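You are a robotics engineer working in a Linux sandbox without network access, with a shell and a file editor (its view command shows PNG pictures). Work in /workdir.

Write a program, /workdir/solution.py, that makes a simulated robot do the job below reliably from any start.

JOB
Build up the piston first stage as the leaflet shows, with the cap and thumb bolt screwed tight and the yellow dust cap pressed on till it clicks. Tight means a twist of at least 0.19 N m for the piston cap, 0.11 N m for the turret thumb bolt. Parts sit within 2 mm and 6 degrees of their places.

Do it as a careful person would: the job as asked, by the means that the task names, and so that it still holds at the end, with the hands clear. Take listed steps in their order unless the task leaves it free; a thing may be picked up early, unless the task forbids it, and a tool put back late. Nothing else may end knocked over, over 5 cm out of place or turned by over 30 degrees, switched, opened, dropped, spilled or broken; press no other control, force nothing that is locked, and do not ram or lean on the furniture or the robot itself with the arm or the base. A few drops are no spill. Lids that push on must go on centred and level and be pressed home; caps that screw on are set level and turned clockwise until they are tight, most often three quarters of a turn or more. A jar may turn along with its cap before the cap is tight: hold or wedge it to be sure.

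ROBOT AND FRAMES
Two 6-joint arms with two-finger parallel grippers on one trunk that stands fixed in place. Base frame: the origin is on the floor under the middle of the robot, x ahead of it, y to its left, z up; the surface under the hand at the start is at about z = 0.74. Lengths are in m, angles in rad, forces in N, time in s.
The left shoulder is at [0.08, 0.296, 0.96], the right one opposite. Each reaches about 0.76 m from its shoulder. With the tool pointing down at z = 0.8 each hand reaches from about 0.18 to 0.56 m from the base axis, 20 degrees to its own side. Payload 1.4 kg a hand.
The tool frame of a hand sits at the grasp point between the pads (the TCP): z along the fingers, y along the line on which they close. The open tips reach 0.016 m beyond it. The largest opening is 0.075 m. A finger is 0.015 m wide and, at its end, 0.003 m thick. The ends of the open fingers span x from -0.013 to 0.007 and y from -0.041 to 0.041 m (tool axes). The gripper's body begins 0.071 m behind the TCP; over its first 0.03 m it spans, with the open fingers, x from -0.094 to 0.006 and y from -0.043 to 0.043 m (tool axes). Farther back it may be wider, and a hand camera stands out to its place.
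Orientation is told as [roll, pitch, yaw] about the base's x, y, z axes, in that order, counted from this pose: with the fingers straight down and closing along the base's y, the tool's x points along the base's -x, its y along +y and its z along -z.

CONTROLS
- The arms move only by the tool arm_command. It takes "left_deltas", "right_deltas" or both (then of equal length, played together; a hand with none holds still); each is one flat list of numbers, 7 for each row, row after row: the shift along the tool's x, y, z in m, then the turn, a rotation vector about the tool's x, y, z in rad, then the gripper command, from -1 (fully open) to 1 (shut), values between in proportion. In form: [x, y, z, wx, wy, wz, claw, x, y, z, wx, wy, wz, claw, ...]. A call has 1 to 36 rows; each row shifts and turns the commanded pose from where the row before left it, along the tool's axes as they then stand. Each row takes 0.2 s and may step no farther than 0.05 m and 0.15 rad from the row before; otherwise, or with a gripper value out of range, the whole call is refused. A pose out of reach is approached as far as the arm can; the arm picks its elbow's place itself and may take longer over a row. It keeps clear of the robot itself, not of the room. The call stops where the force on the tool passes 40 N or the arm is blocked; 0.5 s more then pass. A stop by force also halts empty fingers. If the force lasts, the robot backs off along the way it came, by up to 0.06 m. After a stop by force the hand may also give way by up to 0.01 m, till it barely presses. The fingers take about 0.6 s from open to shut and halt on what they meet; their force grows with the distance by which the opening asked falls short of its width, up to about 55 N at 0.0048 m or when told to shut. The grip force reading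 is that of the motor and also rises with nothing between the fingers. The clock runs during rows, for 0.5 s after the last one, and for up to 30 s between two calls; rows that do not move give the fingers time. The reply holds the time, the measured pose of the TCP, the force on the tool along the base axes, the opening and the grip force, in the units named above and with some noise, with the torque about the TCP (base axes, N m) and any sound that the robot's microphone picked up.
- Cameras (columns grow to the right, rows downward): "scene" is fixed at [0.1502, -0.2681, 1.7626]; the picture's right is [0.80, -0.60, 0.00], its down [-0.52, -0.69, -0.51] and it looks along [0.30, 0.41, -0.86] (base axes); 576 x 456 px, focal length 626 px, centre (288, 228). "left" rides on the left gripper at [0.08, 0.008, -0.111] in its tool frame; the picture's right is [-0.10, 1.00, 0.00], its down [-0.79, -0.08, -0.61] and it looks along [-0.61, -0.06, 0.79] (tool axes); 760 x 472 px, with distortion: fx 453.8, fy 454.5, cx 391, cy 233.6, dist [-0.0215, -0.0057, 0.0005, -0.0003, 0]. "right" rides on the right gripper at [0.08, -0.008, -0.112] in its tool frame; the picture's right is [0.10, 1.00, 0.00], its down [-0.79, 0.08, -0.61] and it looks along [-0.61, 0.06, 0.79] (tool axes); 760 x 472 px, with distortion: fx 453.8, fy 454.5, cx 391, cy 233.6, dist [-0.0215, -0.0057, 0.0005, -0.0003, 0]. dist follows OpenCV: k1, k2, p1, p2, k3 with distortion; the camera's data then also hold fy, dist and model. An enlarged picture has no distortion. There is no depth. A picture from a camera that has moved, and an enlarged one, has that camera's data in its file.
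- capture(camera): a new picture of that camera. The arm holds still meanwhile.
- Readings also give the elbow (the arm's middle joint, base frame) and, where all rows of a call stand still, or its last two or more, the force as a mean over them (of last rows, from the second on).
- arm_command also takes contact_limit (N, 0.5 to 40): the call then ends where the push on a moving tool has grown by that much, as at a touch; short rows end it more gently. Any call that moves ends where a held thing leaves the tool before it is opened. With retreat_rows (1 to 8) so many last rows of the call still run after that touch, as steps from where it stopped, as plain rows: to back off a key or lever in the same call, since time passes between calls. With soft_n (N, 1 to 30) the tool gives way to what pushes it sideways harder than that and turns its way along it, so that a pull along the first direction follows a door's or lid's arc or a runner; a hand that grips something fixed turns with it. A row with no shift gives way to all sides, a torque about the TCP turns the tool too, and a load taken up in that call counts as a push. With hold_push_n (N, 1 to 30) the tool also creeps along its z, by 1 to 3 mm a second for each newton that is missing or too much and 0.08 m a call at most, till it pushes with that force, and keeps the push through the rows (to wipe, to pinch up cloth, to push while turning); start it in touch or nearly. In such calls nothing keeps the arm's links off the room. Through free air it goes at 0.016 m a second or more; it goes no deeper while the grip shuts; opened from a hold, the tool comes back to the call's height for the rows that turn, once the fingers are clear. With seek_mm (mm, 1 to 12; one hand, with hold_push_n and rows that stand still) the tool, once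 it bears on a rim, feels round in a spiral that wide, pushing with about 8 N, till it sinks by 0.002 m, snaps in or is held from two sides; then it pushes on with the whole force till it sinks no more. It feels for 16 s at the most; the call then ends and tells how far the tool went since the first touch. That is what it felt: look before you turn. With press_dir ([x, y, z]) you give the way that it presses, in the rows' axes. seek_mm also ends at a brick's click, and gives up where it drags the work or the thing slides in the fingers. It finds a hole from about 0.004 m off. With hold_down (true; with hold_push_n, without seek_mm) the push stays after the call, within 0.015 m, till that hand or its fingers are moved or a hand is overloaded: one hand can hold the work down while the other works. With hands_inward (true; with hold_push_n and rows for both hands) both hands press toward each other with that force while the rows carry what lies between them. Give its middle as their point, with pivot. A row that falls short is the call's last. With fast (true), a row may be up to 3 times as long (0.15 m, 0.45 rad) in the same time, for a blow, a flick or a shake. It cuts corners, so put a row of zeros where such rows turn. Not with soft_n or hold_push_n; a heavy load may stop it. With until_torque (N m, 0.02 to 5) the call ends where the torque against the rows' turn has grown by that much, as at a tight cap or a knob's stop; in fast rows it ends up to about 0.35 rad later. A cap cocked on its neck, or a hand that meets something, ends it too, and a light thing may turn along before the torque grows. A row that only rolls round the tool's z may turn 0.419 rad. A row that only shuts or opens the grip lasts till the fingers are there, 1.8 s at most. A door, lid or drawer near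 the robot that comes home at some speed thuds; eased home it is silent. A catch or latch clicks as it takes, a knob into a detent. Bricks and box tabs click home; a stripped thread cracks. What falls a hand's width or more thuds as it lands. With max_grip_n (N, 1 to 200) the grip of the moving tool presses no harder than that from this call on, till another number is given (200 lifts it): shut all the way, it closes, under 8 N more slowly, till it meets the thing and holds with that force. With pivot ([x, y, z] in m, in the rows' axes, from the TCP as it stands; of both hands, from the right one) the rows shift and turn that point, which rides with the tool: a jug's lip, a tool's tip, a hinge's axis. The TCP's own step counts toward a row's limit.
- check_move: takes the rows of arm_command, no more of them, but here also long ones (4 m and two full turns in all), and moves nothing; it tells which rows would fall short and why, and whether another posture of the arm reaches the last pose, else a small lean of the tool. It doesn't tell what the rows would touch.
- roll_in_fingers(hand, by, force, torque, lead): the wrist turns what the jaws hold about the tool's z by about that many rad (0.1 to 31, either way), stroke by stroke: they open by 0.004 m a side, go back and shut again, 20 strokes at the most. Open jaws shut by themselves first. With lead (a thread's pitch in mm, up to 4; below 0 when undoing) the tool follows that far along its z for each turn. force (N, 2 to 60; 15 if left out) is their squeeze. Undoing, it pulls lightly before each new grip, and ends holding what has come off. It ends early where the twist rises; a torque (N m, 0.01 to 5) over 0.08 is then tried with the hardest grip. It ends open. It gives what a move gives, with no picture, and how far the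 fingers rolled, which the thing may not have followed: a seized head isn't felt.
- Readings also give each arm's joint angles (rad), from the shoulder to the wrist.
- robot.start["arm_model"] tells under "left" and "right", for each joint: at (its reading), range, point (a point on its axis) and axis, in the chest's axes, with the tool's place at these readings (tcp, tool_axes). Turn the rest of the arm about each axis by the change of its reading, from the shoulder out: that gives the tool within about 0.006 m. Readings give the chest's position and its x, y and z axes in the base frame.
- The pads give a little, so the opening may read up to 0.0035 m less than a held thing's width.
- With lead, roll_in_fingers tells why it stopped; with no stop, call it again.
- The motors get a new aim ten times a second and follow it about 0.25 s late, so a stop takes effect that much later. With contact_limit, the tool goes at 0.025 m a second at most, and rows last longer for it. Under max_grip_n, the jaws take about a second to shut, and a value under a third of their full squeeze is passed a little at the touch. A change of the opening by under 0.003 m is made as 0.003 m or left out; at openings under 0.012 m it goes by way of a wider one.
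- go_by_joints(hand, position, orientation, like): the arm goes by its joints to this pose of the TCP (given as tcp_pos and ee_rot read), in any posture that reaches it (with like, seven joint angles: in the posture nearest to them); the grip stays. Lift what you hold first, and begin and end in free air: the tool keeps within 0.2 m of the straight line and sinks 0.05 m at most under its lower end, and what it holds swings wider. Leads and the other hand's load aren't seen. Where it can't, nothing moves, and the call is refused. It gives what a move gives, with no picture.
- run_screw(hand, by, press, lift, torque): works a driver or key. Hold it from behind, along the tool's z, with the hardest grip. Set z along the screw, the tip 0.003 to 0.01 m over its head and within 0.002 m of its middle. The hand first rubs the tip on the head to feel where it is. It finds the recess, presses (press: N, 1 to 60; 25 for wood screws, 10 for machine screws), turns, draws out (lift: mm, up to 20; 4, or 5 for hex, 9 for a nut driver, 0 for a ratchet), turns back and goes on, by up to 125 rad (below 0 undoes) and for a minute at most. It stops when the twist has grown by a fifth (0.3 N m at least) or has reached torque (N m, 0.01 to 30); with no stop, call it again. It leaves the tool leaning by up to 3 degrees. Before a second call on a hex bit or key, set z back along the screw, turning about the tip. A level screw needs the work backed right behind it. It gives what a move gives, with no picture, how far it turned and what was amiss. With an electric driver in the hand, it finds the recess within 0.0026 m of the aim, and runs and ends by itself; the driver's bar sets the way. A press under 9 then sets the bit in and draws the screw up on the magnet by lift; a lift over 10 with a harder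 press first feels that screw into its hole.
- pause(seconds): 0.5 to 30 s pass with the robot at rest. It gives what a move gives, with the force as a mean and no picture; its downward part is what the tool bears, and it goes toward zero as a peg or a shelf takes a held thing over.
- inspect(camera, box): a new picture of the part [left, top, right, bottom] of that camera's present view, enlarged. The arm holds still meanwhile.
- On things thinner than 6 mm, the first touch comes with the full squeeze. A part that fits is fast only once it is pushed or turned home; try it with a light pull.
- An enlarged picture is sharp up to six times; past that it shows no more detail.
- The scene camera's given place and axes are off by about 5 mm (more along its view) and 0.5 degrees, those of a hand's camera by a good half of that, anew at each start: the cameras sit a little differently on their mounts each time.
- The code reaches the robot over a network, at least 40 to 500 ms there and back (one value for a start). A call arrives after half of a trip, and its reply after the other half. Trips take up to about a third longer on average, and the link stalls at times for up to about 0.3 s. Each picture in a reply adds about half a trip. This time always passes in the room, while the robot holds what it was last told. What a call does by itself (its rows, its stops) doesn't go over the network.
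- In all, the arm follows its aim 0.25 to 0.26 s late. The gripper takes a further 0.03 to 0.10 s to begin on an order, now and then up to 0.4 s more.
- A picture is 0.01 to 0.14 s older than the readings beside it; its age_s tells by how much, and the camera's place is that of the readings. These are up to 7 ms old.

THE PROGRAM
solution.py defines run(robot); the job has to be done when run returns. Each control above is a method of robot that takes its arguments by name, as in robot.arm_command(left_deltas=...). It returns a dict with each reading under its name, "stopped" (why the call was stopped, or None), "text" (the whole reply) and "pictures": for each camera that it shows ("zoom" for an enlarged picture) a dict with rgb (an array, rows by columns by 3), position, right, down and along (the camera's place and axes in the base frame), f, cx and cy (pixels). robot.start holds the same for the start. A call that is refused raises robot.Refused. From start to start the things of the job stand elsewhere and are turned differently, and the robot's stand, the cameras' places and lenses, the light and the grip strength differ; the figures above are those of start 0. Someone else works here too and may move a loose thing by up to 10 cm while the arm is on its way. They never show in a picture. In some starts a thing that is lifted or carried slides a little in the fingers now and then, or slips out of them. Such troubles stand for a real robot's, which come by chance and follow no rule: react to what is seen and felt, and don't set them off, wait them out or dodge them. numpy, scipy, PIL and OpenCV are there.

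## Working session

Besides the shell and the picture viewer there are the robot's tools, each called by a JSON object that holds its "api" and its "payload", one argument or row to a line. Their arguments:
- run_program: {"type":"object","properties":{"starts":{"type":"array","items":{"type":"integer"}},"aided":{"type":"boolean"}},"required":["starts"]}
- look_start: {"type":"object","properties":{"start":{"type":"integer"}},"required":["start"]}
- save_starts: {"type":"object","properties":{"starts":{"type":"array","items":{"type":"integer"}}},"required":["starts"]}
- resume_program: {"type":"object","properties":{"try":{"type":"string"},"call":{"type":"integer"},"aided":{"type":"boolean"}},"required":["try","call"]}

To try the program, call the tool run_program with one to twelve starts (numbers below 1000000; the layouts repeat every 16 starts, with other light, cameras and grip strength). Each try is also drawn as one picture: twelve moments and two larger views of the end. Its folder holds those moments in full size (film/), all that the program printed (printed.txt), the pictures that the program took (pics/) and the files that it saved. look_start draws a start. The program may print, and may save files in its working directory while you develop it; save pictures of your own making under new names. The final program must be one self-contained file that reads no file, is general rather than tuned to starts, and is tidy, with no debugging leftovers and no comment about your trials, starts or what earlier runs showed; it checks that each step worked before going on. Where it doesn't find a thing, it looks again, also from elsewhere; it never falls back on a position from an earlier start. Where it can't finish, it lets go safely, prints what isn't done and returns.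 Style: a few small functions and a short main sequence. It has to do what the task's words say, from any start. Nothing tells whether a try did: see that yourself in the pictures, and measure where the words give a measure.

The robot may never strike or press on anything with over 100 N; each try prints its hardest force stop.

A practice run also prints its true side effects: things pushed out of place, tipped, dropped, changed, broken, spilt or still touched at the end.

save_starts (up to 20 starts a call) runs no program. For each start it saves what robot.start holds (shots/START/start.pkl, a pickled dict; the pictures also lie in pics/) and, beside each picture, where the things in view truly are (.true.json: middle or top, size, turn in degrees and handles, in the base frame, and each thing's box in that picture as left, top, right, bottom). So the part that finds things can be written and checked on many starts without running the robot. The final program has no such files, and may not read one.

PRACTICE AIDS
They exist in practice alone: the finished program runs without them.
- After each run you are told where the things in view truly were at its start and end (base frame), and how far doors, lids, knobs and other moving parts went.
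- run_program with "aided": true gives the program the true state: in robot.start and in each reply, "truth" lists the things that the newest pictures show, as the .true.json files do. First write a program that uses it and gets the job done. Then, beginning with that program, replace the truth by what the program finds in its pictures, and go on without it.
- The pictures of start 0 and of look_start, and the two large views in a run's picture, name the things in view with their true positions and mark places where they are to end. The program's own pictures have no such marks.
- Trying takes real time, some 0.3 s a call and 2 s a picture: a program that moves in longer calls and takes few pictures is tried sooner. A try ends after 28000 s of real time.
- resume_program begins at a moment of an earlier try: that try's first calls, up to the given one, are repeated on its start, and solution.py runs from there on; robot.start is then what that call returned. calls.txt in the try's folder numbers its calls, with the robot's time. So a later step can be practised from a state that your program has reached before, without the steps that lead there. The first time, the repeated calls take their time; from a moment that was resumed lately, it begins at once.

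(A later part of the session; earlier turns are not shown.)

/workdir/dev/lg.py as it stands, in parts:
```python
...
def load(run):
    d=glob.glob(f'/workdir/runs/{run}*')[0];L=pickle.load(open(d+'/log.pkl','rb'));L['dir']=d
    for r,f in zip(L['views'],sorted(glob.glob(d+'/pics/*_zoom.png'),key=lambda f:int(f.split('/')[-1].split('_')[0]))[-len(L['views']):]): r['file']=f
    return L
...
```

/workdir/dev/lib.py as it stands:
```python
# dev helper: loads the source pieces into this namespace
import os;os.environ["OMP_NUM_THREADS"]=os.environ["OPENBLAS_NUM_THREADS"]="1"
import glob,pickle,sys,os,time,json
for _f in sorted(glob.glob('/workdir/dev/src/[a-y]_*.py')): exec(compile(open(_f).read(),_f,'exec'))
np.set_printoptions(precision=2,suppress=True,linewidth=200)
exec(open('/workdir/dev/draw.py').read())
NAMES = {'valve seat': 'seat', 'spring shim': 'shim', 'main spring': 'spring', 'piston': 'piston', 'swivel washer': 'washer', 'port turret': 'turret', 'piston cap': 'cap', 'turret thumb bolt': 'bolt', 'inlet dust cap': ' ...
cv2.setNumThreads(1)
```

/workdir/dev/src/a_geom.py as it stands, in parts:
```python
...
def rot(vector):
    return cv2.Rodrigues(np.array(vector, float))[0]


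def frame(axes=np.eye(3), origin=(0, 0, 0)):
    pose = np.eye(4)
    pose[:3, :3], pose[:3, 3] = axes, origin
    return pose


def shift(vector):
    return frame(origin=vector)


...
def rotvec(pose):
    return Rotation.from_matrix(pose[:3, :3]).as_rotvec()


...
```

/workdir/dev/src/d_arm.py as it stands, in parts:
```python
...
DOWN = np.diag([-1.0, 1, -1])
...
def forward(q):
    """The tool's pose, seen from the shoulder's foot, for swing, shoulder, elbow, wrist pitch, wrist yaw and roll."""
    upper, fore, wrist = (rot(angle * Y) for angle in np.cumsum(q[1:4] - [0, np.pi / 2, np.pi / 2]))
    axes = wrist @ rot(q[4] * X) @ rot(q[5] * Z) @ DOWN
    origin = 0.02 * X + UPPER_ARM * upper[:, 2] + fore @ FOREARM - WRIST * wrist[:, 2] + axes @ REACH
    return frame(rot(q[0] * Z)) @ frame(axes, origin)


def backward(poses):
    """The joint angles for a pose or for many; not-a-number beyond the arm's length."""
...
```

```bash
cd /workdir; for s in 37 45 43; do echo == $s; grep -h -E "STROKE|stroke|seen|fell|stopped|TRUE body" runs/017_start$s/log.txt | sed -n '/first stroke/,$p' | sed 's/ hand err.*//; s/ Fz [-0-9.]*//g; s/ sc .*//; s/STROKE//' | awk -v s=$s '/seen/{printf " => %s %s %s %s %s\n",$5,$6,$7,$8,$9; next}{printf "%s ", $0}' | cut -c1-250; done
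```

```text
== 37
[232 362s] first stroke 150.00 [236 369s]  cap ff 16.30 49/50 tw 1.68 Tz 0.08 | 50/49 tw 1.19 Tz 0.12 | 52/52 tw 1.47 Tz 0.07 |  => [ 1.75 -1.25 79.07] tilt
[240 378s] stroke left cost 0.59 angle 165.00 lean 7.50  => [ 0.43 -0.25 69.15] tilt
[249 395s]  cap ff 10.00 54/55 tw 0.25 Tz 0.07 | 55/55 tw 0.33 Tz 0.10 | 55/55 tw 0.40 Tz 0.06 |  => [ 0.15 -0.29 71.17] tilt
[257 413s]  cap ff 9.40 55/47 tw 0.18 Tz 0.05 | 55/54 tw 0.37 Tz 0.10 | 55/55 tw 0.47 Tz 0.07 |  => [-0.07 -0.32 70.24] tilt [-0.35
[265 430s]  cap ff 10.10 55/53 tw 0.21 Tz 0.08 | 55/55 tw 0.35 Tz 0.09 | 55/55 tw 0.47 Tz 0.04 |  => [-0.13 -0.27 70.78] tilt [-0.15
[273 447s]  cap ff 13.30 55/56 tw 0.21 Tz 0.08 | 55/55 tw 0.32 Tz 0.08 | 56/55 tw 0.41 Tz 0.09 |  => [-0.22 -0.3 70.23] tilt [-0.01
[281 464s]  cap ff 10.50 55/55 tw 0.25 Tz 0.06 | 55/55 tw 0.28 Tz 0.10 | 56/55 tw 0.44 Tz 0.08 |  => [-0.24 -0.26 69.82] tilt [-0.06
[289 481s]  cap ff 12.10 55/55 tw 0.20 Tz 0.08 | 55/55 tw 0.40 Tz 0.08 | 56/55 tw 0.46 Tz 0.09 |  => [-0.19 -0.13 69.43] tilt [-0.17
[297 498s]  cap ff 10.20 55/55 tw 0.21 Tz 0.06 | 55/55 tw 0.34 Tz 0.06 | 56/55 tw 0.43 Tz 0.10 |  => [-0.05 0.07 68.32] tilt [-0.45
[305 515s]  cap ff 8.20 55/55 tw 0.15 Tz 0.10 | 55/55 tw 0.33 Tz 0.10 | 55/34 tw 0.53 Tz 0.10 |  => [ 0.01 0.08 68.68] tilt
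[312 530s] the left arm was stopped: stopped in row 5 (left hand): the held thing left the tool; the commanded pose is now the measured one [312 530s]  cap ff 0.00 55/0 tw 0.08 Tz -0.03 |  => [ 0.02 0.09 68.59] tilt
[315 539s] TRUE body [-0.  0. 43.] tilt 0 yaw -90.00 z [ 0. 86.] [319 545s] the left arm was stopped: stopped in row 1 (left hand): the held thing left the tool; the commanded pose is now the measured one [319 545s]  cap ff 1.10 54/2 tw 0.15 Tz 0.02 
[323 555s] TRUE body [-0.  0. 43.] tilt 0 yaw -90.00 z [ 0. 86.] [326 561s] the left arm was stopped: stopped in row 9 (left hand): the held thing left the tool; the commanded pose is now the measured one [326 561s]  cap ff 1.30  => [ 0.09 0.19 67.95
[330 572s] TRUE body [-0.  0. 43.] tilt 0 yaw -90.00 z [ 0. 86.] [333 578s] the left arm was stopped: stopped in row 9 (left hand): the held thing left the tool; the commanded pose is now the measured one [333 578s]  cap ff 39.00  => [ 0.06 0.19 68.5
[337 588s] TRUE body [-0.  0. 43.] tilt 0 yaw -90.00 z [ 0. 86.] [341 595s] the left arm was stopped: stopped in row 5 (left hand): the held thing left the tool; the commanded pose is now the measured one [341 595s]  cap ff 2.30 53/0 tw 0.57 Tz 0.40 
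[344 603s] TRUE body [-0.  0. 43.] tilt 0 yaw -90.00 z [ 0. 86.] [347 608s] the left arm was stopped: stopped in row 8 (left hand): the held thing left the tool; the commanded pose is now the measured one [347 608s]  cap ff 27.60  => [ 0.16 0.2 68.14
[351 618s] TRUE body [-0.  0. 43.] tilt 0 yaw -90.00 z [ 0. 86.] 
== 45
[258 370s] first stroke 135.00  => [ 0.01 0.91 79.92] tilt
[262 377s] stroke left cost 0.65 angle 165.00 lean 15.00  => [ 0.45 0.38 71.76] tilt
[271 393s]  cap ff 8.40 55/54 tw 0.43 Tz 0.11 | 55/54 tw 0.36 Tz 0.09 | 56/55 tw 0.41 Tz 0.06 |  => [ 0.26 0.19 71.72] tilt
[279 410s]  cap ff 11.50 54/55 tw 0.39 Tz 0.08 | 55/55 tw 0.34 Tz 0.09 | 56/56 tw 0.33 Tz 0.05 |  => [ 0.07 0.06 71.52] tilt
[287 426s]  cap ff 8.60 55/53 tw 0.48 Tz 0.13 | 55/55 tw 0.42 Tz 0.09 | 55/55 tw 0.60 Tz 0.09 |  => [-0.03 -0.04 71.17] tilt [-0.31
[295 443s]  cap ff 11.10 55/55 tw 0.46 Tz 0.09 | 55/56 tw 0.32 Tz 0.10 | 56/55 tw 0.44 Tz 0.09 |  => [-0.11 -0.11 70.91] tilt [-0.28
[303 460s]  cap ff 11.70 55/43 tw 0.50 Tz -0.02 | 55/54 tw 0.35 Tz 0.07 | 55/55 tw 0.37 Tz 0.08 |  => [-0.22 -0.14 70.41] tilt [-0.2
[311 477s]  cap ff 11.80 55/54 tw 0.35 Tz 0.07 | 55/55 tw 0.32 Tz 0.08 | 55/55 tw 0.11 Tz 0.07 |  => [-0.29 -0.25 70.07] tilt [-0.15
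[319 494s]  cap ff 11.70 54/54 tw 0.36 Tz 0.12 | 55/55 tw 0.32 Tz 0.07 | 55/56 tw 0.26 Tz 0.09 |  => [-0.24 -0.23 69.59] tilt [-0.18
[327 510s]  cap ff 7.90 55/54 tw 0.37 Tz 0.08 | 55/55 tw 0.36 Tz 0.05 | 55/54 tw 0.60 Tz 0.03 |  => [-0.21 -0.15 69.25] tilt [-0.23
[335 527s]  cap ff 9.20 55/56 tw 0.34 Tz 0.10 | 55/55 tw 0.29 Tz 0.11 | 55/18 tw 0.72 Tz 0.14 |  => [-0.13 -0.13 68.96] tilt [-0.31
[342 543s] the left arm was stopped: stopped in row 9 (left hand): the held thing left the tool; the commanded pose is now the measured one [342 543s]  cap ff 0.10 54/7 tw 0.30 Tz 0.04 |  => [-0.1 -0.11 68.98] tilt [-0.27
[345 551s] TRUE body [-0.  0. 43.] tilt 0 yaw -90.00 z [ 0. 86.] [349 558s] the left arm was stopped: stopped in row 5 (left hand): the held thing left the tool; the commanded pose is now the measured one [349 558s]  cap ff 0.10 53/1 tw 0.56 Tz 0.09 
[352 567s] TRUE body [-0.  0. 43.] tilt 0 yaw -90.00 z [ 0. 86.] [356 574s] the left arm was stopped: stopped in row 6 (left hand): the held thing left the tool; the commanded pose is now the measured one [356 574s]  cap ff 0.10 53/1 tw 0.53 Tz 0.00 
[359 583s] TRUE body [-0.  0. 43.] tilt 0 yaw -90.00 z [ 0. 86.] [363 590s] the left arm was stopped: stopped in row 6 (left hand): the held thing left the tool; the commanded pose is now the measured one [363 590s]  cap ff 45.10 54/0 tw 0.54 Tz -0.0
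[366 599s] TRUE body [-0.  0. 43.] tilt 0 yaw -90.00 z [ 0. 86.] [369 605s] the left arm was stopped: stopped in row 8 (left hand): the held thing left the tool; the commanded pose is now the measured one [369 605s]  cap ff 45.30  => [-0.06 0.07 68.7
[373 615s] TRUE body [-0.  0. 43.] tilt 0 yaw -90.00 z [ 0. 86.] [377 622s] the left arm was stopped: stopped in row 4 (left hand): the held thing left the tool; the commanded pose is now the measured one [377 622s]  cap ff 43.60 51/28 tw 1.32 Tz 0.6
[380 631s] TRUE body [-22.  -7.  43.] tilt 0 yaw -118.00 z [ 0. 86.] 
== 43
[414 639s] first stroke 105.00 [418 645s]  cap ff 14.60 35/34 tw 1.00 Tz 0.11 | 34/33 tw 0.41 Tz 0.12 | 35/34 tw -1.16 Tz 0.10 |  => [ 2.36 -0.77 80.82] tilt
[422 653s] stroke right cost 0.94 angle 120.00 lean 52.50  => [ 2.89 -0.73 77.91] tilt
[431 669s]  cap ff 11.60 43/39 tw 0.44 Tz 0.01 | 42/42 tw 1.12 Tz 0.12 | 36/36 tw 2.06 Tz 0.05 |  => [ 0.3 -0.64 71.03] tilt
[439 683s]  cap ff 10.40 42/42 tw 0.58 Tz 0.10 | 43/42 tw 0.95 Tz 0.09 | 35/36 tw 3.15 Tz 0.07 |  => [ 0.16 -0.43 70.8 ]
[447 698s]  cap ff 8.10 43/42 tw 0.52 Tz 0.08 | 42/42 tw 0.90 Tz 0.07 | 36/36 tw 3.50 Tz 0.05 |  => [ 0.11 -0.24 70.37] tilt
[455 712s]  cap ff 11.10 42/42 tw 0.77 Tz 0.09 | 43/42 tw 0.88 Tz 0.09 | 36/36 tw 2.22 Tz 0.06 |  => [-0.11 -0.07 70.08] tilt [0.15
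[463 727s]  cap ff 14.80 42/42 tw 0.52 Tz 0.08 | 42/42 tw 1.09 Tz 0.05 | 36/36 tw 1.28 Tz 0.07 |  => [-0.04 0.08 69.76] tilt [0.04
[471 741s]  cap ff 9.50 42/42 tw 1.05 Tz 0.08 | 43/43 tw 0.64 Tz 0.12 | 35/35 tw 0.54 Tz 0.08 |  => [ 0.24 -0.29 68.22] tilt
[479 755s]  cap ff 10.20 42/42 tw 0.47 Tz 0.06 | 42/42 tw 1.04 Tz 0.05 | 36/36 tw 1.27 Tz 0.00 |  => [-0.08 -0.36 68.37] tilt [
[487 769s]  cap ff 15.80 42/42 tw 0.75 Tz 0.06 | 42/42 tw 0.99 Tz 0.09 | 36/36 tw 1.85 Tz 0.09 |  => [-0.01 -0.31 68.23] tilt [
[495 784s]  cap ff 11.20 43/42 tw 0.65 Tz 0.04 | 42/42 tw 0.64 Tz 0.06 | 35/36 tw 3.46 Tz 0.07 |  => [ 0.04 -0.22 68.11] tilt
[503 798s]  cap ff 11.00 43/42 tw 0.74 Tz 0.11 | 42/42 tw 0.67 Tz 0.02 | 36/36 tw 1.96 Tz 0.06 |  => [ 0.07 -0.03 67.98] tilt
[511 812s]  cap ff 9.90 42/42 tw 0.85 Tz 0.08 | 42/42 tw 1.00 Tz 0.12 | 36/35 tw 2.88 Tz 0.08 |  => [-0.22 0.11 67.79] tilt [0.38
[519 827s]  cap ff 8.00 42/25 tw 0.74 Tz 0.22 | 43/0 tw 0.91 Tz 0.24 | 36/0 tw 2.41 Tz 0.18 |  => [-0.15 0.18 67.73] tilt [0.11
[522 833s] TRUE body [ 0.  0. 43.] tilt 0 yaw -90.00 z [ 0. 86.] [527 843s]  cap ff 16.40 42/0 tw 0.68 Tz 0.21 | 42/0 tw 0.82 Tz 0.28 | 35/0 tw 2.24 Tz 0.18 |  => [-0.12 0.22 67.7 ] tilt
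[530 848s] TRUE body [ 0.  0. 43.] tilt 0 yaw -90.00 z [ 0. 86.]  => [ -0.37 -0.29 124.26] tilt
 => [ -0.4 -0.36 124.1 ]
 => [ 0.42 -0.3 127.85] tilt
 => [ 0.25 -0.22 127.62] tilt
[759 1185s] first stroke 60.00 [763 1190s]  bolt ff 16.10 19/19 tw 0.85 Tz 0.07 | 20/21 tw 0.58 Tz 0.08 | 20/20 tw 0.05 Tz 0.05 |  => [ 1.61 0.01 141.52] tilt
[767 1197s] stroke right cost 1.36 angle 120.00 lean 60.00  => [ 3.36 0.09 143.05] tilt
[776 1213s]  bolt ff 14.40 42/42 tw 1.24 Tz 0.09 | 42/42 tw 1.20 Tz 0.10 | 36/36 tw -5.50 Tz 0.03 |  => [ 1.58 0.03 143.14] tilt
[784 1227s]  bolt ff 13.80 42/42 tw 0.83 Tz 0.02 | 42/42 tw 0.70 Tz 0.07 | 36/36 tw 0.80 Tz 0.08 |  => [ 0.32 -0. 142.72] tilt
[792 1241s]  bolt ff 9.10 42/0 tw 0.94 Tz 0.04 | 42/0 tw 0.79 Tz 0.08 | 35/0 tw -0.56 Tz 0.02 |  => [ 0.13 0.01 142.64] tilt
[795 1247s] TRUE body [ 0.  0. 43.] tilt 0 yaw -90.00 z [ 0. 86.] [800 1256s]  bolt ff 13.20 42/43 tw 0.78 Tz 0.04 | 42/41 tw 1.03 Tz 0.08 | 36/37 tw -3.05 Tz 0.04 |  => [ 0.2 0.05 142.38] tilt
[806 1266s] the right arm was stopped: stopped in row 5 (right hand): the held thing left the tool; the commanded pose is now the measured one [806 1266s]  bolt ff 13.90 
```

```bash
cd /workdir; for s in 47 35 36; do echo == $s; sed -n '/CHECKPOINT seat/,/Traceback/p' runs/017_start$s/log.txt | grep -v settle | cut -c1-150 | head -24; done
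```

```text
== 47
[71 115s] CHECKPOINT seat
[71 115s] TRUE shim [-95. 190.  10.] tilt 0 yaw -90.00 z [ 9. 12.]
[71 115s] plan shim left lean 22.50 grip 0 cost 0.53 None
[75 125s] recognise shim 0.45 [-95.75 192.3    9.73] [ 0. -0.  1.]
[77 130s] recognise shim 0.49 [-97.72 190.01   8.57] [ 0. -0.  1.]
[81 137s]   creep [ -0.    -0.   -14.97] went [  0.52  -1.11 -15.73]
[83 141s] pick gap 28.20 of 29.20
[83 141s] CHECKPOINT held_shim
[87 150s] watch xyz [  4.06  -2.62 112.54] tilt [ 0.03 -0.9 ] load [ 0.75 -0.   11.07] sc [0.52 0.69 0.55] lr
[94 161s] watch xyz [ 1.16 -0.26 89.08] tilt [-0.17  0.1 ] load [ 0.52  0.   11.47] sc [0.49 0.65 0.54] lr
[103 177s] watch xyz [ 1.01  0.8  88.16] tilt [-0.19 -0.39] load [ 0.54  0.01 11.4 ] sc [0.5  0.65 0.55] lr
[109 186s] watch xyz [ 0.48 -0.52 87.84] tilt [-0.77  0.88] load [ 0.53 -0.01 11.38] sc [0.49 0.65 0.55] lr
[115 196s] watch xyz [ 0.42 -0.27 89.58] tilt [0.13 0.19] load [ 0.47 -0.02 11.47] sc [0.49 0.65 0.54] lr
[118 201s]   creep [-0.   -0.   -8.58] went [-0.34  0.34 -6.27]
[120 201s] watch xyz [-0.06  0.11 84.02] tilt [ 0.49 -0.4 ] load [ 0.65  0.04 11.29] sc [0.51 0.66 0.51] lr
[128 215s] watch xyz [ 0.25 -0.5  88.69] tilt [-0.42  0.44] load [ 0.51 -0.   11.38] sc [0.49 0.65 0.54] lr
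[131 219s] watch xyz [ 0.1  -0.11 89.  ] tilt [-0.07  0.09] load [ 0.52 -0.04 11.32] sc [0.5  0.66 0.53] lr
[135 225s]   creep [-0. -0. -8.] went [ 0.25 -0.47 -5.67]
[137 225s] watch xyz [ 0.26 -0.33 84.04] tilt [ 0.02 -0.18] load [ 0.62  0.01 11.29] sc [0.51 0.66 0.51] lr
[143 234s] watch xyz [ 0.19  0.55 86.4 ] tilt [-0.26  0.15] load [ 0.52 -0.01 11.33] sc [0.5  0.65 0.51] lr
[151 248s] watch xyz [ 0.24 -1.15 90.55] tilt [0.09 0.01] load [ 0.38 -0.02 11.54] sc [0.49 0.65 0.52] lr
[154 252s] watch xyz [-0.56 -0.28 88.18] tilt [0.02 0.06] load [ 0.49 -0.04 11.41] sc [0.51 0.65 0.53] lr
[160 261s] watch xyz [ 0.37  0.41 89.32] tilt [-0.03  0.39] load [ 0.45 -0.   11.43] sc [0.5  0.66 0.54] lr
[167 273s] watch xyz [-0.35 -0.34 89.74] tilt [-3.35  3.12] load [ 0.34 -0.02 11.41] sc [0.51 0.65 0.51] lr
== 35
[72 105s] CHECKPOINT seat
[72 105s] TRUE shim [-95. 190.  10.] tilt 0 yaw -90.00 z [ 9. 12.]
[72 105s] plan shim left lean 30.00 grip 0 cost 0.56 None
[76 114s] recognise shim 0.64 [-95.92 189.46   9.01] [ 0. -0.  1.]
[78 117s] recognise shim 0.59 [-97.02 187.16   8.23] [ 0. -0.  1.]
[82 124s]   creep [ -0.    -0.   -14.06] went [  1.48  -0.3  -14.6 ]
[84 127s] pick gap 28.40 of 29.20
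[84 127s] CHECKPOINT held_shim
[88 134s] watch xyz [  2.55  -0.16 110.75] tilt [-1.8  -1.24] load [ 3.11 -0.02 10.53] sc [0.54 0.64 0.56] lr
[93 141s] watch xyz [ 1.2   1.36 89.46] tilt [-0.41 -0.13] load [ 2.9  -0.01 10.84] sc [0.53 0.6  0.54] lr
[96 144s] watch xyz [-0.56  0.18 87.32] tilt [ 0.3  -0.09] load [ 3.02 -0.05 10.71] sc [0.55 0.59 0.56] lr
[99 146s] watch xyz [ 0.93  0.39 89.7 ] tilt [-0.38 -0.02] load [ 2.85 -0.02 10.85] sc [0.54 0.6  0.52] lr
[102 149s] watch xyz [ 0.23 -0.32 89.96] tilt [-0.18 -0.04] load [ 2.82 -0.01 10.93] sc [0.54 0.6  0.51] lr
[105 153s]   creep [-0.   -0.   -8.96] went [ 0.36 -0.57 -6.35]
[107 153s] watch xyz [ 0.16 -0.81 84.35] tilt [-0.86  0.62] load [ 3.03 -0.02 10.58] sc [0.56 0.6  0.55] lr
[114 163s] watch xyz [-0.47  0.13 86.69] tilt [-0.06  0.01] load [ 3.07 -0.01 10.7 ] sc [0.54 0.59 0.58] lr
[118 168s] watch xyz [-0.25  0.37 88.57] tilt [-0.13 -0.32] load [ 2.96 -0.01 10.84] sc [0.54 0.59 0.54] lr
[122 172s]   creep [-0.   -0.   -7.57] went [ 0.16 -0.08 -5.75]
[124 172s] watch xyz [ 0.38 -0.08 84.15] tilt [ 0.2  -0.39] load [ 3.06 -0.   10.75] sc [0.56 0.6  0.53] lr
[127 176s] watch xyz [ 0.81 -0.   88.66] tilt [-0.07  0.4 ] load [ 3.08 -0.01 10.68] sc [0.55 0.6  0.52] lr
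[134 185s] watch xyz [-0.46  0.07 90.1 ] tilt [ 0.02 -0.04] load [ 3.01 -0.04 10.84] sc [0.55 0.59 0.53] lr
[137 190s]   creep [-0.  -0.  -9.1] went [ 0.06 -0.77 -6.35]
[139 190s] watch xyz [ 0.17 -0.64 84.3 ] tilt [-2.05  1.09] load [ 2.91 -0.03 10.75] sc [0.56 0.6  0.58] lr
[145 198s] watch xyz [-0.72 -0.22 88.93] tilt [-3.3   3.13] load [ 2.73 -0.05 10.91] sc [0.53 0.6  0.54] lr
== 36
[72 107s] CHECKPOINT seat
[72 107s] TRUE shim [-95. 190.  10.] tilt 0 yaw -90.00 z [ 9. 12.]
[72 107s] plan shim left lean 15.00 grip 0 cost 0.44 None
[76 116s] recognise shim 0.50 [-96.43 190.99   9.85] [0. 0. 1.]
[78 120s] recognise shim 0.48 [-97.28 189.54   9.59] [0. 0. 1.]
[80 124s]   creep [ -0.   -0.  -13.8] went [  0.17  -0.03 -13.66]
[82 128s] pick gap 28.20 of 29.20
[82 128s] CHECKPOINT held_shim
[86 135s] watch xyz [  3.05   0.66 110.03] tilt [0.42 0.13] load [ 1.77 -0.05 10.57] sc [0.56 0.67 0.53] lr
[91 142s] watch xyz [ 0.79  0.88 89.14] tilt [-0.3  -0.21] load [ 1.58 -0.02 10.9 ] sc [0.53 0.62 0.54] lr
[98 152s] watch xyz [ 0.49 -0.96 88.96] tilt [ 0.16 -0.01] load [ 1.59 -0.01 10.93] sc [0.54 0.63 0.53] lr
[101 155s] watch xyz [ 0.08  0.3  87.61] tilt [0.01 0.17] load [ 1.64 -0.01 10.86] sc [0.54 0.63 0.53] lr
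[104 159s]   creep [-0.   -0.   -6.61] went [-0.13  0.03 -4.31]
[106 159s] watch xyz [-0.41  0.65 83.81] tilt [ 0.34 -0.3 ] load [ 1.77  0.03 10.84] sc [0.56 0.62 0.55] lr
[109 163s]   creep [-0.   -0.   -3.31] went [ 0.09  0.1  -0.31]
[111 163s] watch xyz [-0.42  0.66 83.83] tilt [ 0.04 -0.25] load [ 1.77  0.03 10.84] sc [0.57 0.62 0.54] lr
[116 170s] watch xyz [-0.01 -0.2  88.11] tilt [-0.3   0.16] load [ 1.57  0.   10.95] sc [0.52 0.63 0.53] lr
[119 174s]   creep [-0.   -0.   -7.11] went [-0.73  0.23 -4.61]
[121 174s] watch xyz [-0.63  0.33 83.84] tilt [-0.4   0.31] load [ 1.72  0.01 10.89] sc [0.57 0.62 0.52] lr
[124 178s]   creep [-0.   -0.   -3.34] went [ 0.2  -0.1  -0.31]
[126 178s] watch xyz [-0.61  0.34 83.81] tilt [-0.43  0.33] load [ 1.72  0.02 10.88] sc [0.56 0.61 0.52] lr
[135 192s] watch xyz [-0.34 -0.88 89.9 ] tilt [-0.28  0.39] load [ 1.54 -0.04 10.92] sc [0.54 0.62 0.54] lr
[142 202s] watch xyz [ 0.49 -0.16 89.93] tilt [-0.06  0.03] load [ 1.58  0.   10.85] sc [0.54 0.63 0.54] lr
[149 212s] watch xyz [ 0.2  -0.37 90.18] tilt [-0.77  1.03] load [ 1.52 -0.   10.84] sc [0.53 0.62 0.55] lr
```

```bash
cd /workdir; for s in 39 43 ; do echo == $s; sed -n '/CHECKPOINT seat/,/CHECKPOINT shim/p' runs/017_start$s/log.txt | grep -v settle | cut -c1-150 | head -40; done; echo == 37;  sed -n '/CHECKPOINT cap$/,/Traceback/p' runs/017_start37/log.txt | grep -v settle | cut -c1-150 | head -24; echo == 40;  sed -n '/CHECKPOINT seat$/,/Traceback/p' runs/017_start40/log.txt | grep -v settle | cut -c1-150 | head -24
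```

```text
== 39
[88 126s] CHECKPOINT seat
[88 126s] TRUE shim [-95. 190.  10.] tilt 0 yaw -90.00 z [ 9. 12.]
[88 126s] plan shim left lean 22.50 grip 0 cost 0.52 None
[92 135s] recognise shim 0.52 [-96.1  190.82   9.71] [ 0. -0.  1.]
[94 139s] recognise shim 0.55 [-97.99 189.47   8.68] [0. 0. 1.]
[96 142s]   creep [ -0.   -0.  -14.6] went [ -1.61  -0.92 -15.67]
[98 146s] pick gap 28.20 of 29.20
[98 146s] CHECKPOINT held_shim
[102 153s] watch xyz [  0.28  -2.56 106.36] tilt [-0.47  0.09] load [ 3.31 -0.01 10.36] sc [0.55 0.63 0.57] lr
[111 167s] watch xyz [ 1.65  0.74 91.69] tilt [0.14 0.49] load [ 3.04 -0.09 10.84] sc [0.53 0.62 0.59] lr
[120 180s] watch xyz [-0.76  0.43 85.58] tilt [-0.65  0.72] load [ 3.12 -0.06 10.59] sc [0.54 0.62 0.55] lr
[129 194s] watch xyz [ 1.3  -0.84 90.4 ] tilt [0.18 0.  ] load [ 3.03 -0.06 10.76] sc [0.52 0.62 0.58] lr
[138 208s] watch xyz [-0.77 -0.09 90.22] tilt [-0.73  0.95] load [ 2.92 -0.09 10.87] sc [0.52 0.62 0.58] lr
[141 210s] watch xyz [-0.9  -0.5  88.79] tilt [ 0.33 -0.25] load [ 3.04 -0.07 10.69] sc [0.53 0.62 0.58] lr
[144 214s]   creep [-0.   -0.   -7.79] went [ 2.58 -2.65 -5.07]
[146 214s] watch xyz [ 4.38 -5.71 80.88] tilt [ 3.28 -5.48] load [ 0.78 -0.26 14.75] sc [0.52 0.62 0.33] lr
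[147 216s]   creep [-0.   -0.   -0.38] went [-0.1  -0.1  -0.11]
[149 216s] watch xyz [ 5.55 -7.81 79.09] tilt [ 1.44 -5.21] load [-0.71 -0.95 17.28] sc [0.52 0.63 0.32] lr
[149 216s] TRUE shim [ 2. -3. 86.] tilt 15 yaw -44.00 z [80. 92.]
[149 216s] CHECKPOINT in_shim
[152 219s] seen xyz [ 3.94 -6.77 83.57] tilt [ 1.48 -5.19] sc 0.61 0.23 hand err [-1.47  1.34 -1.46]
[152 219s] TRUE shim [ 2. -2. 85.] tilt 24 yaw -43.00 z [77. 94.]
[153 219s] seen xyz [ 4.88 -5.98 77.55] tilt [ 1.6  -5.28] sc 0.57 0.28 hand err [ 1.2   0.11 -0.67]
[153 219s] TRUE shim [ 2. -2. 85.] tilt 24 yaw -43.00 z [77. 94.]
[153 219s] CHECKPOINT free_shim
[153 219s] CHECKPOINT shim
== 43
[119 170s] CHECKPOINT seat
[119 170s] TRUE shim [-95. 190.  10.] tilt 0 yaw -90.00 z [ 9. 12.]
[119 170s] plan shim left lean 37.50 grip 0 cost 0.65 None
[123 178s] recognise shim 0.40 [-91.75 180.95   1.71] [0. 0. 1.]
[125 181s] recognise shim -0.11 [-96.62 176.08   1.71] [0. 0. 1.]
[125 181s] trouble the shim is not where it was
[126 182s] TRUE shim [-95. 190.  10.] tilt 0 yaw -90.00 z [ 9. 12.]
[128 187s] plan shim left lean 37.50 grip 0 cost 0.65 None
[131 194s] recognise shim 0.38 [-92.78 177.76   1.57] [ 0. -0.  1.]
[133 197s] recognise shim -0.16 [-99.1  176.07   1.57] [ 0. -0.  1.]
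[133 197s] trouble the shim is not where it was
[134 198s] TRUE shim [-95. 190.  10.] tilt 0 yaw -90.00 z [ 9. 12.]
[136 202s] plan shim left lean 37.50 grip 0 cost 0.65 None
[139 209s] recognise shim 0.37 [-92.35 177.8    1.56] [ 0. -0.  1.]
[141 212s] recognise shim -0.15 [-98.64 176.13   1.56] [ 0. -0.  1.]
[141 212s] trouble the shim is not where it was
[142 213s] TRUE shim [-95. 190.  10.] tilt 0 yaw -90.00 z [ 9. 12.]
[144 218s] plan shim left lean 37.50 grip 0 cost 0.65 None
[147 225s] recognise shim 0.40 [-92.88 177.91   1.59] [ 0. -0.  1.]
[149 228s] recognise shim -0.16 [-99.18 176.23   1.59] [ 0. -0.  1.]
[149 228s] trouble the shim is not where it was
[150 230s] TRUE shim [-95. 190.  10.] tilt 0 yaw -90.00 z [ 9. 12.]
[152 234s] plan shim left lean 37.50 grip 0 cost 0.65 None
[155 241s] recognise shim 0.38 [-92.68 177.58   1.57] [ 0. -0.  1.]
[157 244s] recognise shim -0.17 [-98.98 175.9    1.57] [ 0. -0.  1.]
[157 244s] trouble the shim is not where it was
[158 245s] TRUE shim [-95. 190.  10.] tilt 0 yaw -90.00 z [ 9. 12.]
[160 249s] plan shim left lean 37.50 grip 0 cost 0.65 None
[163 257s] recognise shim 0.40 [-92.8  178.03   1.57] [ 0. -0.  1.]
[166 262s] recognise shim -0.12 [-99.04 176.38   1.57] [ 0. -0.  1.]
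[166 262s] trouble the shim is not where it was
[167 263s] TRUE shim [-95. 190.  10.] tilt 0 yaw -90.00 z [ 9. 12.]
[169 267s] plan shim left lean 37.50 grip 0 cost 0.65 None
[172 274s] recognise shim 0.40 [-92.56 178.26   1.55] [ 0. -0.  1.]
[174 277s] recognise shim -0.16 [-98.85 176.59   1.55] [ 0. -0.  1.]
[174 277s] trouble the shim is not where it was
[175 278s] TRUE shim [-95. 190.  10.] tilt 0 yaw -90.00 z [ 9. 12.]
[177 283s] plan shim left lean 37.50 grip 0 cost 0.65 None
[180 290s] recognise shim 0.38 [-92.53 177.73   1.61] [ 0. -0.  1.]
[182 293s] recognise shim -0.16 [-98.84 176.05   1.61] [ 0. -0.  1.]
== 37
[352 620s] CHECKPOINT cap
[352 620s] TRUE washer [-100. -125.   10.] tilt 0 yaw -90.00 z [ 9. 12.]
[352 620s] plan washer left lean 15.00 grip 0 cost 0.43 None
[355 628s] recognise washer 0.48 [-100.53 -125.47   11.24] [-0.  0.  1.]
[359 635s] recognise washer 0.45 [-101.96 -126.11   10.99] [0. 0. 1.]
[363 642s]   creep [ -0.    -0.   -16.07] went [ -0.78  -0.5  -17.69]
[365 646s] pick gap 32.50 of 34.00
[365 646s] CHECKPOINT held_washer
[369 654s] watch xyz [  8.84  -2.08 174.89] tilt [0.13 0.41] load [-0.05  0.01  8.17] sc [0.54 0.59 0.54] lr
[376 663s] watch xyz [  2.19   1.56 152.44] tilt [-0.43  0.25] load [-0.66  0.06  9.05] sc [0.5  0.61 0.57] lr
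[382 671s] watch xyz [ -0.35  -0.29 153.92] tilt [-0.13  0.01] load [-0.62  0.06  8.91] sc [0.5  0.61 0.57] lr
[384 674s]   creep [-0.   -0.   -8.78] went [ 0.36  0.22 -8.72]
[386 674s] watch xyz [ -0.3   -0.01 145.18] tilt [ 0.17 -0.15] load [-0.28  0.07  8.5 ] sc [0.52 0.58 0.56] lr
[389 679s]   creep [ -0.    -0.   -17.04] went [ -0.07  -0.06 -12.8 ]
[391 679s] watch xyz [ -0.38  -0.15 132.89] tilt [-0.17  0.11] load [-0.34 -0.02  8.72] sc [0.53 0.6  0.54] lr
[397 687s] watch xyz [  0.47  -0.12 153.57] tilt [-0.54  0.01] load [-0.56 -0.02  8.83] sc [0.49 0.61 0.55] lr
[398 689s]   creep [-0.   -0.   -8.43] went [-0.04 -0.28 -8.02]
[400 689s] watch xyz [  0.02  -0.41 145.67] tilt [-0.18 -0.09] load [-0.28  0.1   8.44] sc [0.53 0.58 0.53] lr
[403 693s]   creep [ -0.    -0.   -17.53] went [ -0.07  -0.26 -13.34]
[405 693s] watch xyz [  0.01  -0.51 132.88] tilt [ 0.01 -0.06] load [-0.37 -0.02  8.79] sc [0.52 0.6  0.57] lr
[411 702s] watch xyz [  0.33  -0.66 153.13] tilt [-0.58 -0.01] load [-0.56 -0.02  8.89] sc [0.53 0.6  0.57] lr
[418 712s] watch xyz [  0.28  -0.49 154.27] tilt [-0.22  0.12] load [-0.69 -0.    8.99] sc [0.5  0.62 0.57] lr
[425 722s] watch xyz [  0.72  -0.03 150.7 ] tilt [ 0.03 -0.51] load [-0.57  0.1   8.8 ] sc [0.49 0.61 0.56] lr
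[432 732s] watch xyz [  0.03   0.62 155.03] tilt [0.09 0.46] load [-0.65  0.02  8.94] sc [0.51 0.63 0.55] lr
== 40
[129 182s] CHECKPOINT seat
[129 182s] TRUE shim [-95. 190.  10.] tilt 0 yaw -90.00 z [ 9. 12.]
[129 182s] trouble no way to take hold of the shim
[129 182s] Traceback (most recent call last):
```

```bash
cd /workdir/dev; cat > rp.py <<'E'
# replays the logged calls: for each move, the aims (joint angles) of all rows and the readings after it
from lg import *
def qof(r,name):
    axes=Rotation.from_euler('xyz',r[name+'_ee_rot']).as_matrix()@DOWN
    foot=shift([0.06,0.3*(1 if name=='left' else -1),0.96])
    return backward(inv(foot)@frame(axes,r[name+'_tcp_pos']))
def moves(L,name):
    foot=shift([0.06,0.3*(1 if name=='left' else -1),0.96]);cmd=None;out=[];q=None
    for c in L['calls']:
        r=c['reply'];kw=c['kw']
        if c['name']=='go_by_joints' and kw['hand']==name:
            cmd=inv(foot)@frame(Rotation.from_euler('xyz',kw['orientation']).as_matrix()@DOWN,kw['position']);q=qof(r,name)
        elif c['name']=='arm_command' and name+'_deltas' in kw:
            aims=[backward(cmd)];rows=np.reshape(kw[name+'_deltas'],(-1,7))
            for row in rows: cmd=cmd@frame(rot(row[3:6]),row[:3]);aims.append(backward(cmd))
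            q1=qof(r,name);out.append(dict(n=c['n'],aims=np.array(aims),q0=q,q=q1,r=r,t=r['time_s'],rows=rows,kw=kw,real=c['real'],J=np.array(r[name+'_joint angles'])));q=q1
            if r['stopped']: cmd=forward(q1)
    return out
if __name__=='__main__':
    L=load(sys.argv[1]);a,b=int(sys.argv[3]),int(sys.argv[4])
    I=lambda v:np.round(v*1000).astype(int)
    for m in moves(L,sys.argv[2]):
        if a<=m['n']<=b: print(m['n'],len(m['rows']),'dAim',I(m['aims'][-1]-m['aims'][0]),'last3',I(m['aims'][-1]-m['aims'][max(-5,-len(m['aims']))]),'dq',I(m['q']-m['q0']),'lag',I(m['aims'][-1]-m['q']),'tcp',np.round(np.array(m['r'][sys.argv[2]+'_tcp_pos'])*1000,1))
    print(m['q'])
E
python3 rp.py 017_start39 left 103 147; python3 - <<'E'
from lg import *
import collections
L=load('017_start39');T=collections.Counter();N=collections.Counter();S=collections.Counter();t=0
for c in L['calls']:
    T[c['name']]+=c['real'];N[c['name']]+=1
    if 'time_s' in c['reply']: S[c['name']]+=c['reply']['time_s']-t;t=c['reply']['time_s']
print(T,N,S,L['notes'][-1])
E
```

```text
103 6 dAim [ -1  13  68 -56 -21 -10] last3 [-14  46  57 -57 -34 -30] dq [  2   4  65 -71  -7  -4] lag [ -1  17   0  -2 -12  -5] tcp [425.4 -89.5 857.3]
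104 6 dAim [  2   4 -10  13   0   1] last3 [-14  46  57 -57 -34 -30] dq [  1   4 -15  17  -1   3] lag [  0  16   5  -6 -10  -8] tcp [425.2 -89.  858.6]
105 6 dAim [ 1  0  0  0  1 -1] last3 [-14  47  56 -56 -34 -30] dq [ 0  1 -5  9  0  0] lag [  1  16  11 -14  -9  -9] tcp [424.7 -88.6 859.3]
106 6 dAim [ 1  0  4 -4  1 -1] last3 [-14  47  57 -56 -34 -30] dq [ 1 -1  6 -9  3  1] lag [  1  16   8  -9 -11 -10] tcp [425.8 -88.4 858.3]
107 6 dAim [ 0  0  0  0  0 -1] last3 [-14  46  57 -56 -34 -30] dq [ 1 -2 -2  3  3 -1] lag [  0  18  11 -12 -14 -10] tcp [426.6 -87.6 859.8]
108 6 dAim [ 0  1  1 -1 -1 -1] last3 [-14  46  57 -57 -34 -30] dq [ 1 -1  7 -2 -4 -3] lag [ -1  20   5 -11 -12  -8] tcp [425.6 -86.5 858. ]
109 6 dAim [ 0  1 -1  0  0  0] last3 [-14  46  57 -56 -34 -30] dq [ 0 -3 -1 -3 -1  2] lag [ -2  23   4  -8 -11 -10] tcp [426.4 -87.6 859.9]
112 6 dAim [-5  0  4 -3  9  4] last3 [-14  47  56 -56 -34 -30] dq [ -1   5  11 -13   7   1] lag [-5 18 -3  1 -9 -8] tcp [426.4 -86.9 854.6]
113 6 dAim [-4 -1 -8  9  2  1] last3 [-14  47  56 -56 -34 -30] dq [-5 -3 -4  9  2  0] lag [-5 21 -7  1 -9 -6] tcp [424.3 -87.8 856.8]
114 6 dAim [ 0  1 -2  1  0  1] last3 [-14  47  57 -56 -34 -30] dq [  0   4 -17  11   1   2] lag [ -5  18   8  -9 -10  -7] tcp [425.4 -88.9 859.3]
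115 6 dAim [ 0 -1  5 -4  0  0] last3 [-14  46  58 -57 -34 -30] dq [-2  3 13 -9 -3  2] lag [-3 14  0 -4 -7 -9] tcp [423.1 -88.7 854.5]
116 6 dAim [ 0 -1 -1  0  1 -1] last3 [-14  47  56 -56 -34 -30] dq [ -1   0 -20  13   4   1] lag [ -2  14  18 -17 -11 -10] tcp [424.6 -90.3 860. ]
117 6 dAim [ 1 -1  5 -4 -1 -1] last3 [-14  47  56 -56 -34 -30] dq [ 0 10  1 -1 -2 -3] lag [ -1   4  23 -20  -9  -8] tcp [423.8 -89.9 855. ]
118 6 dAim [ 1 -4  6 -4  0  0] last3 [-14  46  57 -57 -34 -30] dq [  2 -10  23 -18   3   1] lag [ -2  10   5  -6 -12  -9] tcp [424.3 -88.  854.2]
121 6 dAim [  0  25 -56  50   2   0] last3 [-14  46  58 -57 -34 -30] dq [  1  20 -57  58  -1   0] lag [ -3  14   7 -14  -9  -9] tcp [424.4 -87.4 858. ]
122 6 dAim [-1  2 -1 -4  1  0] last3 [-14  46  58 -57 -34 -30] dq [  1   0  10 -16   4  -3] lag [ -5  16  -4  -2 -12  -6] tcp [426.2 -87.4 856.1]
123 6 dAim [-1  2 -6  6 -2  1] last3 [-14  46  59 -57 -34 -30] dq [ -2   9 -22  17  -9   4] lag [ -3   9  12 -13  -5  -9] tcp [424.7 -90.  857.1]
124 6 dAim [ 0 -3  4 -2  2  0] last3 [-14  46  58 -57 -34 -30] dq [ 1 -4 -3  3  5  0] lag [ -4  10  19 -18  -8  -9] tcp [426.1 -89.3 859.6]
125 6 dAim [ 0 -1  4 -2  0  0] last3 [-14  46  58 -57 -34 -30] dq [ 0 -6 17 -6  3 -1] lag [ -4  15   6 -14 -12  -9] tcp [424.9 -87.3 857.9]
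126 6 dAim [ 0  1 -1  0 -1  0] last3 [-14  46  58 -57 -34 -30] dq [ 0  1 -7 -1 -5  2] lag [ -4  15  12 -14  -8 -10] tcp [425.7 -89.4 859.8]
127 6 dAim [ 0  1  2 -1  0 -1] last3 [-14  45  59 -57 -34 -30] dq [ 1  5 -5  3 -1 -6] lag [ -5  10  19 -17  -7  -5] tcp [426.1 -89.2 858.7]
130 6 dAim [ -1  -8  18 -14   1  -2] last3 [-14  46  58 -57 -34 -30] dq [ -2   1  19 -17   5   2] lag [ -3   2  18 -14 -10 -10] tcp [425.  -88.8 853.5]
131 6 dAim [ 0 -8  3  1 -2 -1] last3 [-14  46  57 -57 -34 -30] dq [  0 -19   8  -1  -4  -2] lag [ -3  13  13 -11  -8  -9] tcp [424.8 -89.2 860.9]
132 6 dAim [ 0  4 -1  1  1  0] last3 [-14  46  57 -57 -34 -30] dq [ 0  2 17 -8  5 -1] lag [ -2  15  -4  -2 -12  -8] tcp [423.4 -86.8 855.2]
133 6 dAim [ 0  3 -8  4 -1  0] last3 [-14  46  58 -57 -34 -30] dq [  0   4 -24  15  -4   0] lag [ -2  13  12 -13 -10  -8] tcp [424.7 -89.1 859.7]
134 6 dAim [ 0  1  1 -1  0  0] last3 [-14  46  57 -57 -34 -30] dq [ 1 -6 20 -7  0 -4] lag [-3 21 -7 -7 -9 -3] tcp [423.  -86.4 857.2]
135 6 dAim [ 0  2 -4  1  0  2] last3 [-14  46  58 -57 -34 -30] dq [ -1   2 -13  -3   3   5] lag [ -2  21   2  -4 -12  -6] tcp [425.6 -89.4 860.2]
136 6 dAim [ 0  2 -1  2 -1  0] last3 [-14  46  57 -57 -34 -30] dq [ 0  4 -3  7 -5  2] lag [-2 19  4 -9 -8 -8] tcp [424.  -88.9 858.6]
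139 6 dAim [  0  29 -56  47   0   0] last3 [-14  45  59 -57 -34 -30] dq [  2  37 -66  55  -3  -2] lag [ -3  11  14 -18  -5  -7] tcp [424.7 -89.  856.9]
142 3 dAim [  0   5  22 -27   0   0] last3 [  0   5  22 -27   0   0] dq [  0   3   9 -24   0  -1] lag [ -4  12  28 -21  -5  -6] tcp [426.9 -91.2 853.8]
143 1 dAim [  0   3  12 -15   0   0] last3 [  0   3  12 -15   0   0] dq [ -1  -1  11 -14   0  -1] lag [ -3  16  29 -22  -5  -5] tcp [427.  -91.9 851.7]
144 1 dAim [ 0  1  0 -1  0  0] last3 [ 0  1  0 -1  0  0] dq [ 1  0 -1  1  0 -1] lag [ -3  17  31 -24  -4  -4] tcp [427.3 -91.7 852. ]
147 1 dAim [ 0  0  2 -1  0  0] last3 [ 0  0  2 -1  0  0] dq [ 0 -4  8 -7  0  0] lag [ -3  20  24 -19  -5  -5] tcp [427.2 -91.8 851.9]
[ 0.46 -0.16  1.75  1.35 -0.01  0.  ]
Counter({'arm_command': 4916.873574972153, 'inspect': 362.31832790374756, 'go_by_joints': 4.6173248291015625}) Counter({'arm_command': 570, 'inspect': 196, 'go_by_joints': 2}) Counter({'arm_command': 1251.8999999999999, 'go_by_joints': 3.1}) [768 1255s] real 5368.84 cpu 89.07
```

```bash
cd /workdir/dev; cat > t10.py <<'E'
from rp import *
D=[];N=[]
for d in sorted(glob.glob('../runs/01[5-7]_start*')):
    L=load(d.split('/')[2])
    for name in ('left','right'):
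        M=moves(L,name)
        for a,b in zip(M,M[1:]):
            ok=lambda m:len(m['rows'])==6 and np.abs(m['aims'][2]-m['aims'][1]).max()<1e-3 and not m['r']['stopped']
            if ok(a) and ok(b) and b['n']==a['n']+1:
                D.append(np.r_[b['aims'][-1]-b['aims'][2],(b['aims'][-1]-b['q'])-(a['aims'][-1]-a['q']),b['aims'][-1]-b['q'],b['q']])
D=np.array(D)*1000;print(len(D))
for j in range(6):
    amp=np.abs(D[:,j]);s=np.sign(D[:,j])
    for lo,hi in ((0,20),(20,33),(33,37),(37,42),(42,48),(48,55),(55,70),(70,200)):
        m=(amp>=lo)&(amp<hi)
        if m.sum()>8: print('J%d'%(j+1),lo,hi,m.sum(),'sd %.1f'%(D[m,6+j].std()/1.414),'lag+ %.1f lag- %.1f'%(D[m&(s>0),12+j].mean() if (m&(s>0)).any() else np.nan,D[m&(s<0),12+j].mean() if (m&(s<0)).any() else np.nan))
print('by elbow')
for lo,hi in ((700,900),(900,1100),(1100,1300),(1300,1500),(1500,1800),(1800,2100),(2100,3000)):
    m=(D[:,20]>=lo)&(D[:,20]<hi);print(lo,hi,m.sum(),D[m,6:12].std(0)/1.414)
print(np.corrcoef(D[:,6:12].T))
E
python3 t10.py 2>/dev/null
```

```text
747
J1 0 20 660 sd 1.1 lag+ 0.3 lag- -3.2
J1 20 33 87 sd 1.3 lag+ 6.5 lag- -4.6
J2 37 42 27 sd 2.8 lag+ 20.0 lag- -16.6
J2 42 48 333 sd 3.0 lag+ 12.2 lag- nan
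J2 48 55 208 sd 3.0 lag+ 11.6 lag- nan
J2 55 70 154 sd 3.1 lag+ 11.7 lag- nan
J2 70 200 25 sd 2.6 lag+ 14.2 lag- nan
J3 33 37 26 sd 3.3 lag+ 4.7 lag- -8.5
J3 37 42 53 sd 3.7 lag+ 3.6 lag- nan
J3 42 48 60 sd 4.2 lag+ 4.4 lag- -11.6
J3 48 55 180 sd 5.5 lag+ 4.2 lag- -10.5
J3 55 70 405 sd 6.1 lag+ 6.2 lag- -12.3
J3 70 200 23 sd 5.3 lag+ nan lag- -16.2
J4 33 37 21 sd 4.0 lag+ nan lag- -6.4
J4 42 48 36 sd 4.5 lag+ 12.5 lag- -6.4
J4 48 55 80 sd 4.6 lag+ nan lag- -11.3
J4 55 70 598 sd 4.6 lag+ 16.8 lag- -13.6
J5 33 37 691 sd 2.4 lag+ 9.5 lag- -6.9
J5 37 42 22 sd 2.1 lag+ 10.8 lag- -13.0
J5 42 48 34 sd 3.5 lag+ 8.9 lag- -16.7
J6 20 33 655 sd 2.4 lag+ nan lag- -7.5
J6 37 42 21 sd 1.8 lag+ 10.6 lag- nan
J6 42 48 56 sd 3.1 lag+ 6.7 lag- -8.2
J6 48 55 10 sd 2.2 lag+ 6.0 lag- nan
by elbow
700 900 3 [0.19 1.38 3.07 2.34 0.53 0.44]
900 1100 96 [0.93 3.15 6.73 4.79 2.14 2.13]
1100 1300 235 [0.92 2.95 6.25 4.63 2.25 2.07]
1300 1500 201 [1.21 3.01 5.89 5.06 2.47 2.68]
1500 1800 59 [1.22 2.56 3.47 3.73 2.54 2.71]
1800 2100 88 [1.33 3.23 3.84 3.77 2.24 2.41]
2100 3000 65 [1.65 2.77 3.55 4.37 3.29 2.87]
[[ 1.   -0.    0.01 -0.02 -0.43 -0.37]
 [-0.    1.   -0.58  0.34  0.01  0.07]
 [ 0.01 -0.58  1.   -0.84 -0.06 -0.14]
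 [-0.02  0.34 -0.84  1.    0.05  0.2 ]
 [-0.43  0.01 -0.06  0.05  1.    0.31]
 [-0.37  0.07 -0.14  0.2   0.31  1.  ]]
```

```bash
cd /workdir/dev; cat > t10.py <<'E'
from rp import *
D=[];P=[];S=[]
def err(m):
    e=forward(m['q'])[:3,3]-forward(m['aims'][-1])[:3,3]
    return np.r_[rot(-m['q'][0]*Z)@e,rot(-m['q'][0]*Z)@rotvec(forward(m['q'])@inv(forward(m['aims'][-1])))]*1000
ok=lambda m:len(m['rows'])==6 and np.abs(m['aims'][2]-m['aims'][1]).max()<1e-3 and not m['r']['stopped']
for d in sorted(glob.glob('../runs/01[5-7]_start*')):
    L=load(d.split('/')[2]);k=len(D)
    for name in ('left','right'):
        M=moves(L,name)
        for a,b,c in zip(M,M[1:],M[2:]):
            if ok(a) and ok(b) and b['n']==a['n']+1:
                D.append(np.r_[err(b)-err(a),b['q'][2],b['t']-a['t'],b['real']])
                if ok(c) and c['n']==b['n']+1: P.append(np.r_[err(b)-err(a),err(c)-err(b)])
        for a,b in zip(M,M[1:]):
            if len(b['rows'])==1 and np.abs(b['rows'][0,:6]).max()<2e-4 and b['rows'][0,6]<0.9 and a['rows'][-1,6]<.9: S.append(err(b)-err(a))
    if len(D)-k>15: print(d[8:],len(D)-k,np.array(D[k:])[:,:6].std(0)/1.414, np.mean(np.array(D[k:])[:,7]))
D=np.array(D);P=np.array(P);S=np.array(S)
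for lo,hi in ((900,1100),(1100,1300),(1300,1500),(1500,1800),(1800,2100),(2100,3000)):
    m=(D[:,6]*1000>=lo)&(D[:,6]*1000<hi);print(lo,hi,m.sum(),D[m,:6].std(0)/1.414)
print('autocorr',[round(np.corrcoef(P[:,j],P[:,6+j])[0,1],2) for j in range(6)])
print('still rows',len(S),S.std(0),np.median(np.abs(S),0))
E
python3 t10.py 2>/dev/null
```

```text
016_start16 20 [0.85 0.4  1.21 1.13 3.16 2.57] 1.965000000000001
016_start17 20 [0.6  0.44 0.57 2.08 2.7  2.05] 2.0
016_start19 16 [0.67 0.45 0.95 1.84 2.44 1.2 ] 1.8687499999999995
016_start21 17 [0.94 0.51 0.7  1.67 2.77 2.51] 1.9882352941176453
017_start32 31 [0.88 0.48 1.27 2.16 3.34 1.96] 1.9387096774193515
017_start33 18 [0.5  0.44 0.6  2.59 2.6  2.47] 1.8888888888888902
017_start35 23 [0.44 0.31 1.19 1.81 2.49 2.61] 1.817391304347826
017_start36 42 [0.71 0.48 1.42 1.84 2.79 1.98] 1.8404761904761915
017_start37 69 [0.55 0.53 1.11 2.02 2.34 1.94] 1.798550724637683
017_start38 18 [0.92 0.39 0.99 1.74 2.91 2.87] 1.8444444444444446
017_start39 143 [0.79 0.6  1.41 2.01 2.77 2.14] 1.8041958041958037
017_start40 26 [0.48 0.41 0.67 1.85 1.91 2.2 ] 1.9038461538461535
017_start43 155 [0.91 0.59 1.58 1.97 2.6  2.32] 1.8219354838709643
017_start45 56 [0.62 0.5  1.32 1.98 2.49 1.99] 1.7785714285714256
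017_start47 46 [0.59 0.48 1.34 1.91 1.99 2.03] 2.0173913043478264
900 1100 96 [0.78 0.58 1.58 1.97 3.02 1.99]
1100 1300 235 [0.74 0.47 1.46 1.95 2.57 2.15]
1300 1500 201 [0.76 0.59 1.28 2.03 2.53 2.2 ]
1500 1800 59 [0.68 0.5  0.92 2.12 2.5  2.34]
1800 2100 88 [0.71 0.51 0.71 1.91 2.5  2.12]
2100 3000 64 [0.78 0.42 1.   2.07 2.91 2.56]
autocorr [np.float64(-0.43), np.float64(-0.31), np.float64(-0.47), np.float64(-0.45), np.float64(-0.37), np.float64(-0.47)]
still rows 121 [1.97 1.13 1.43 4.65 4.85 6.01] [0.48 0.28 0.5  0.96 1.99 2.  ]
```

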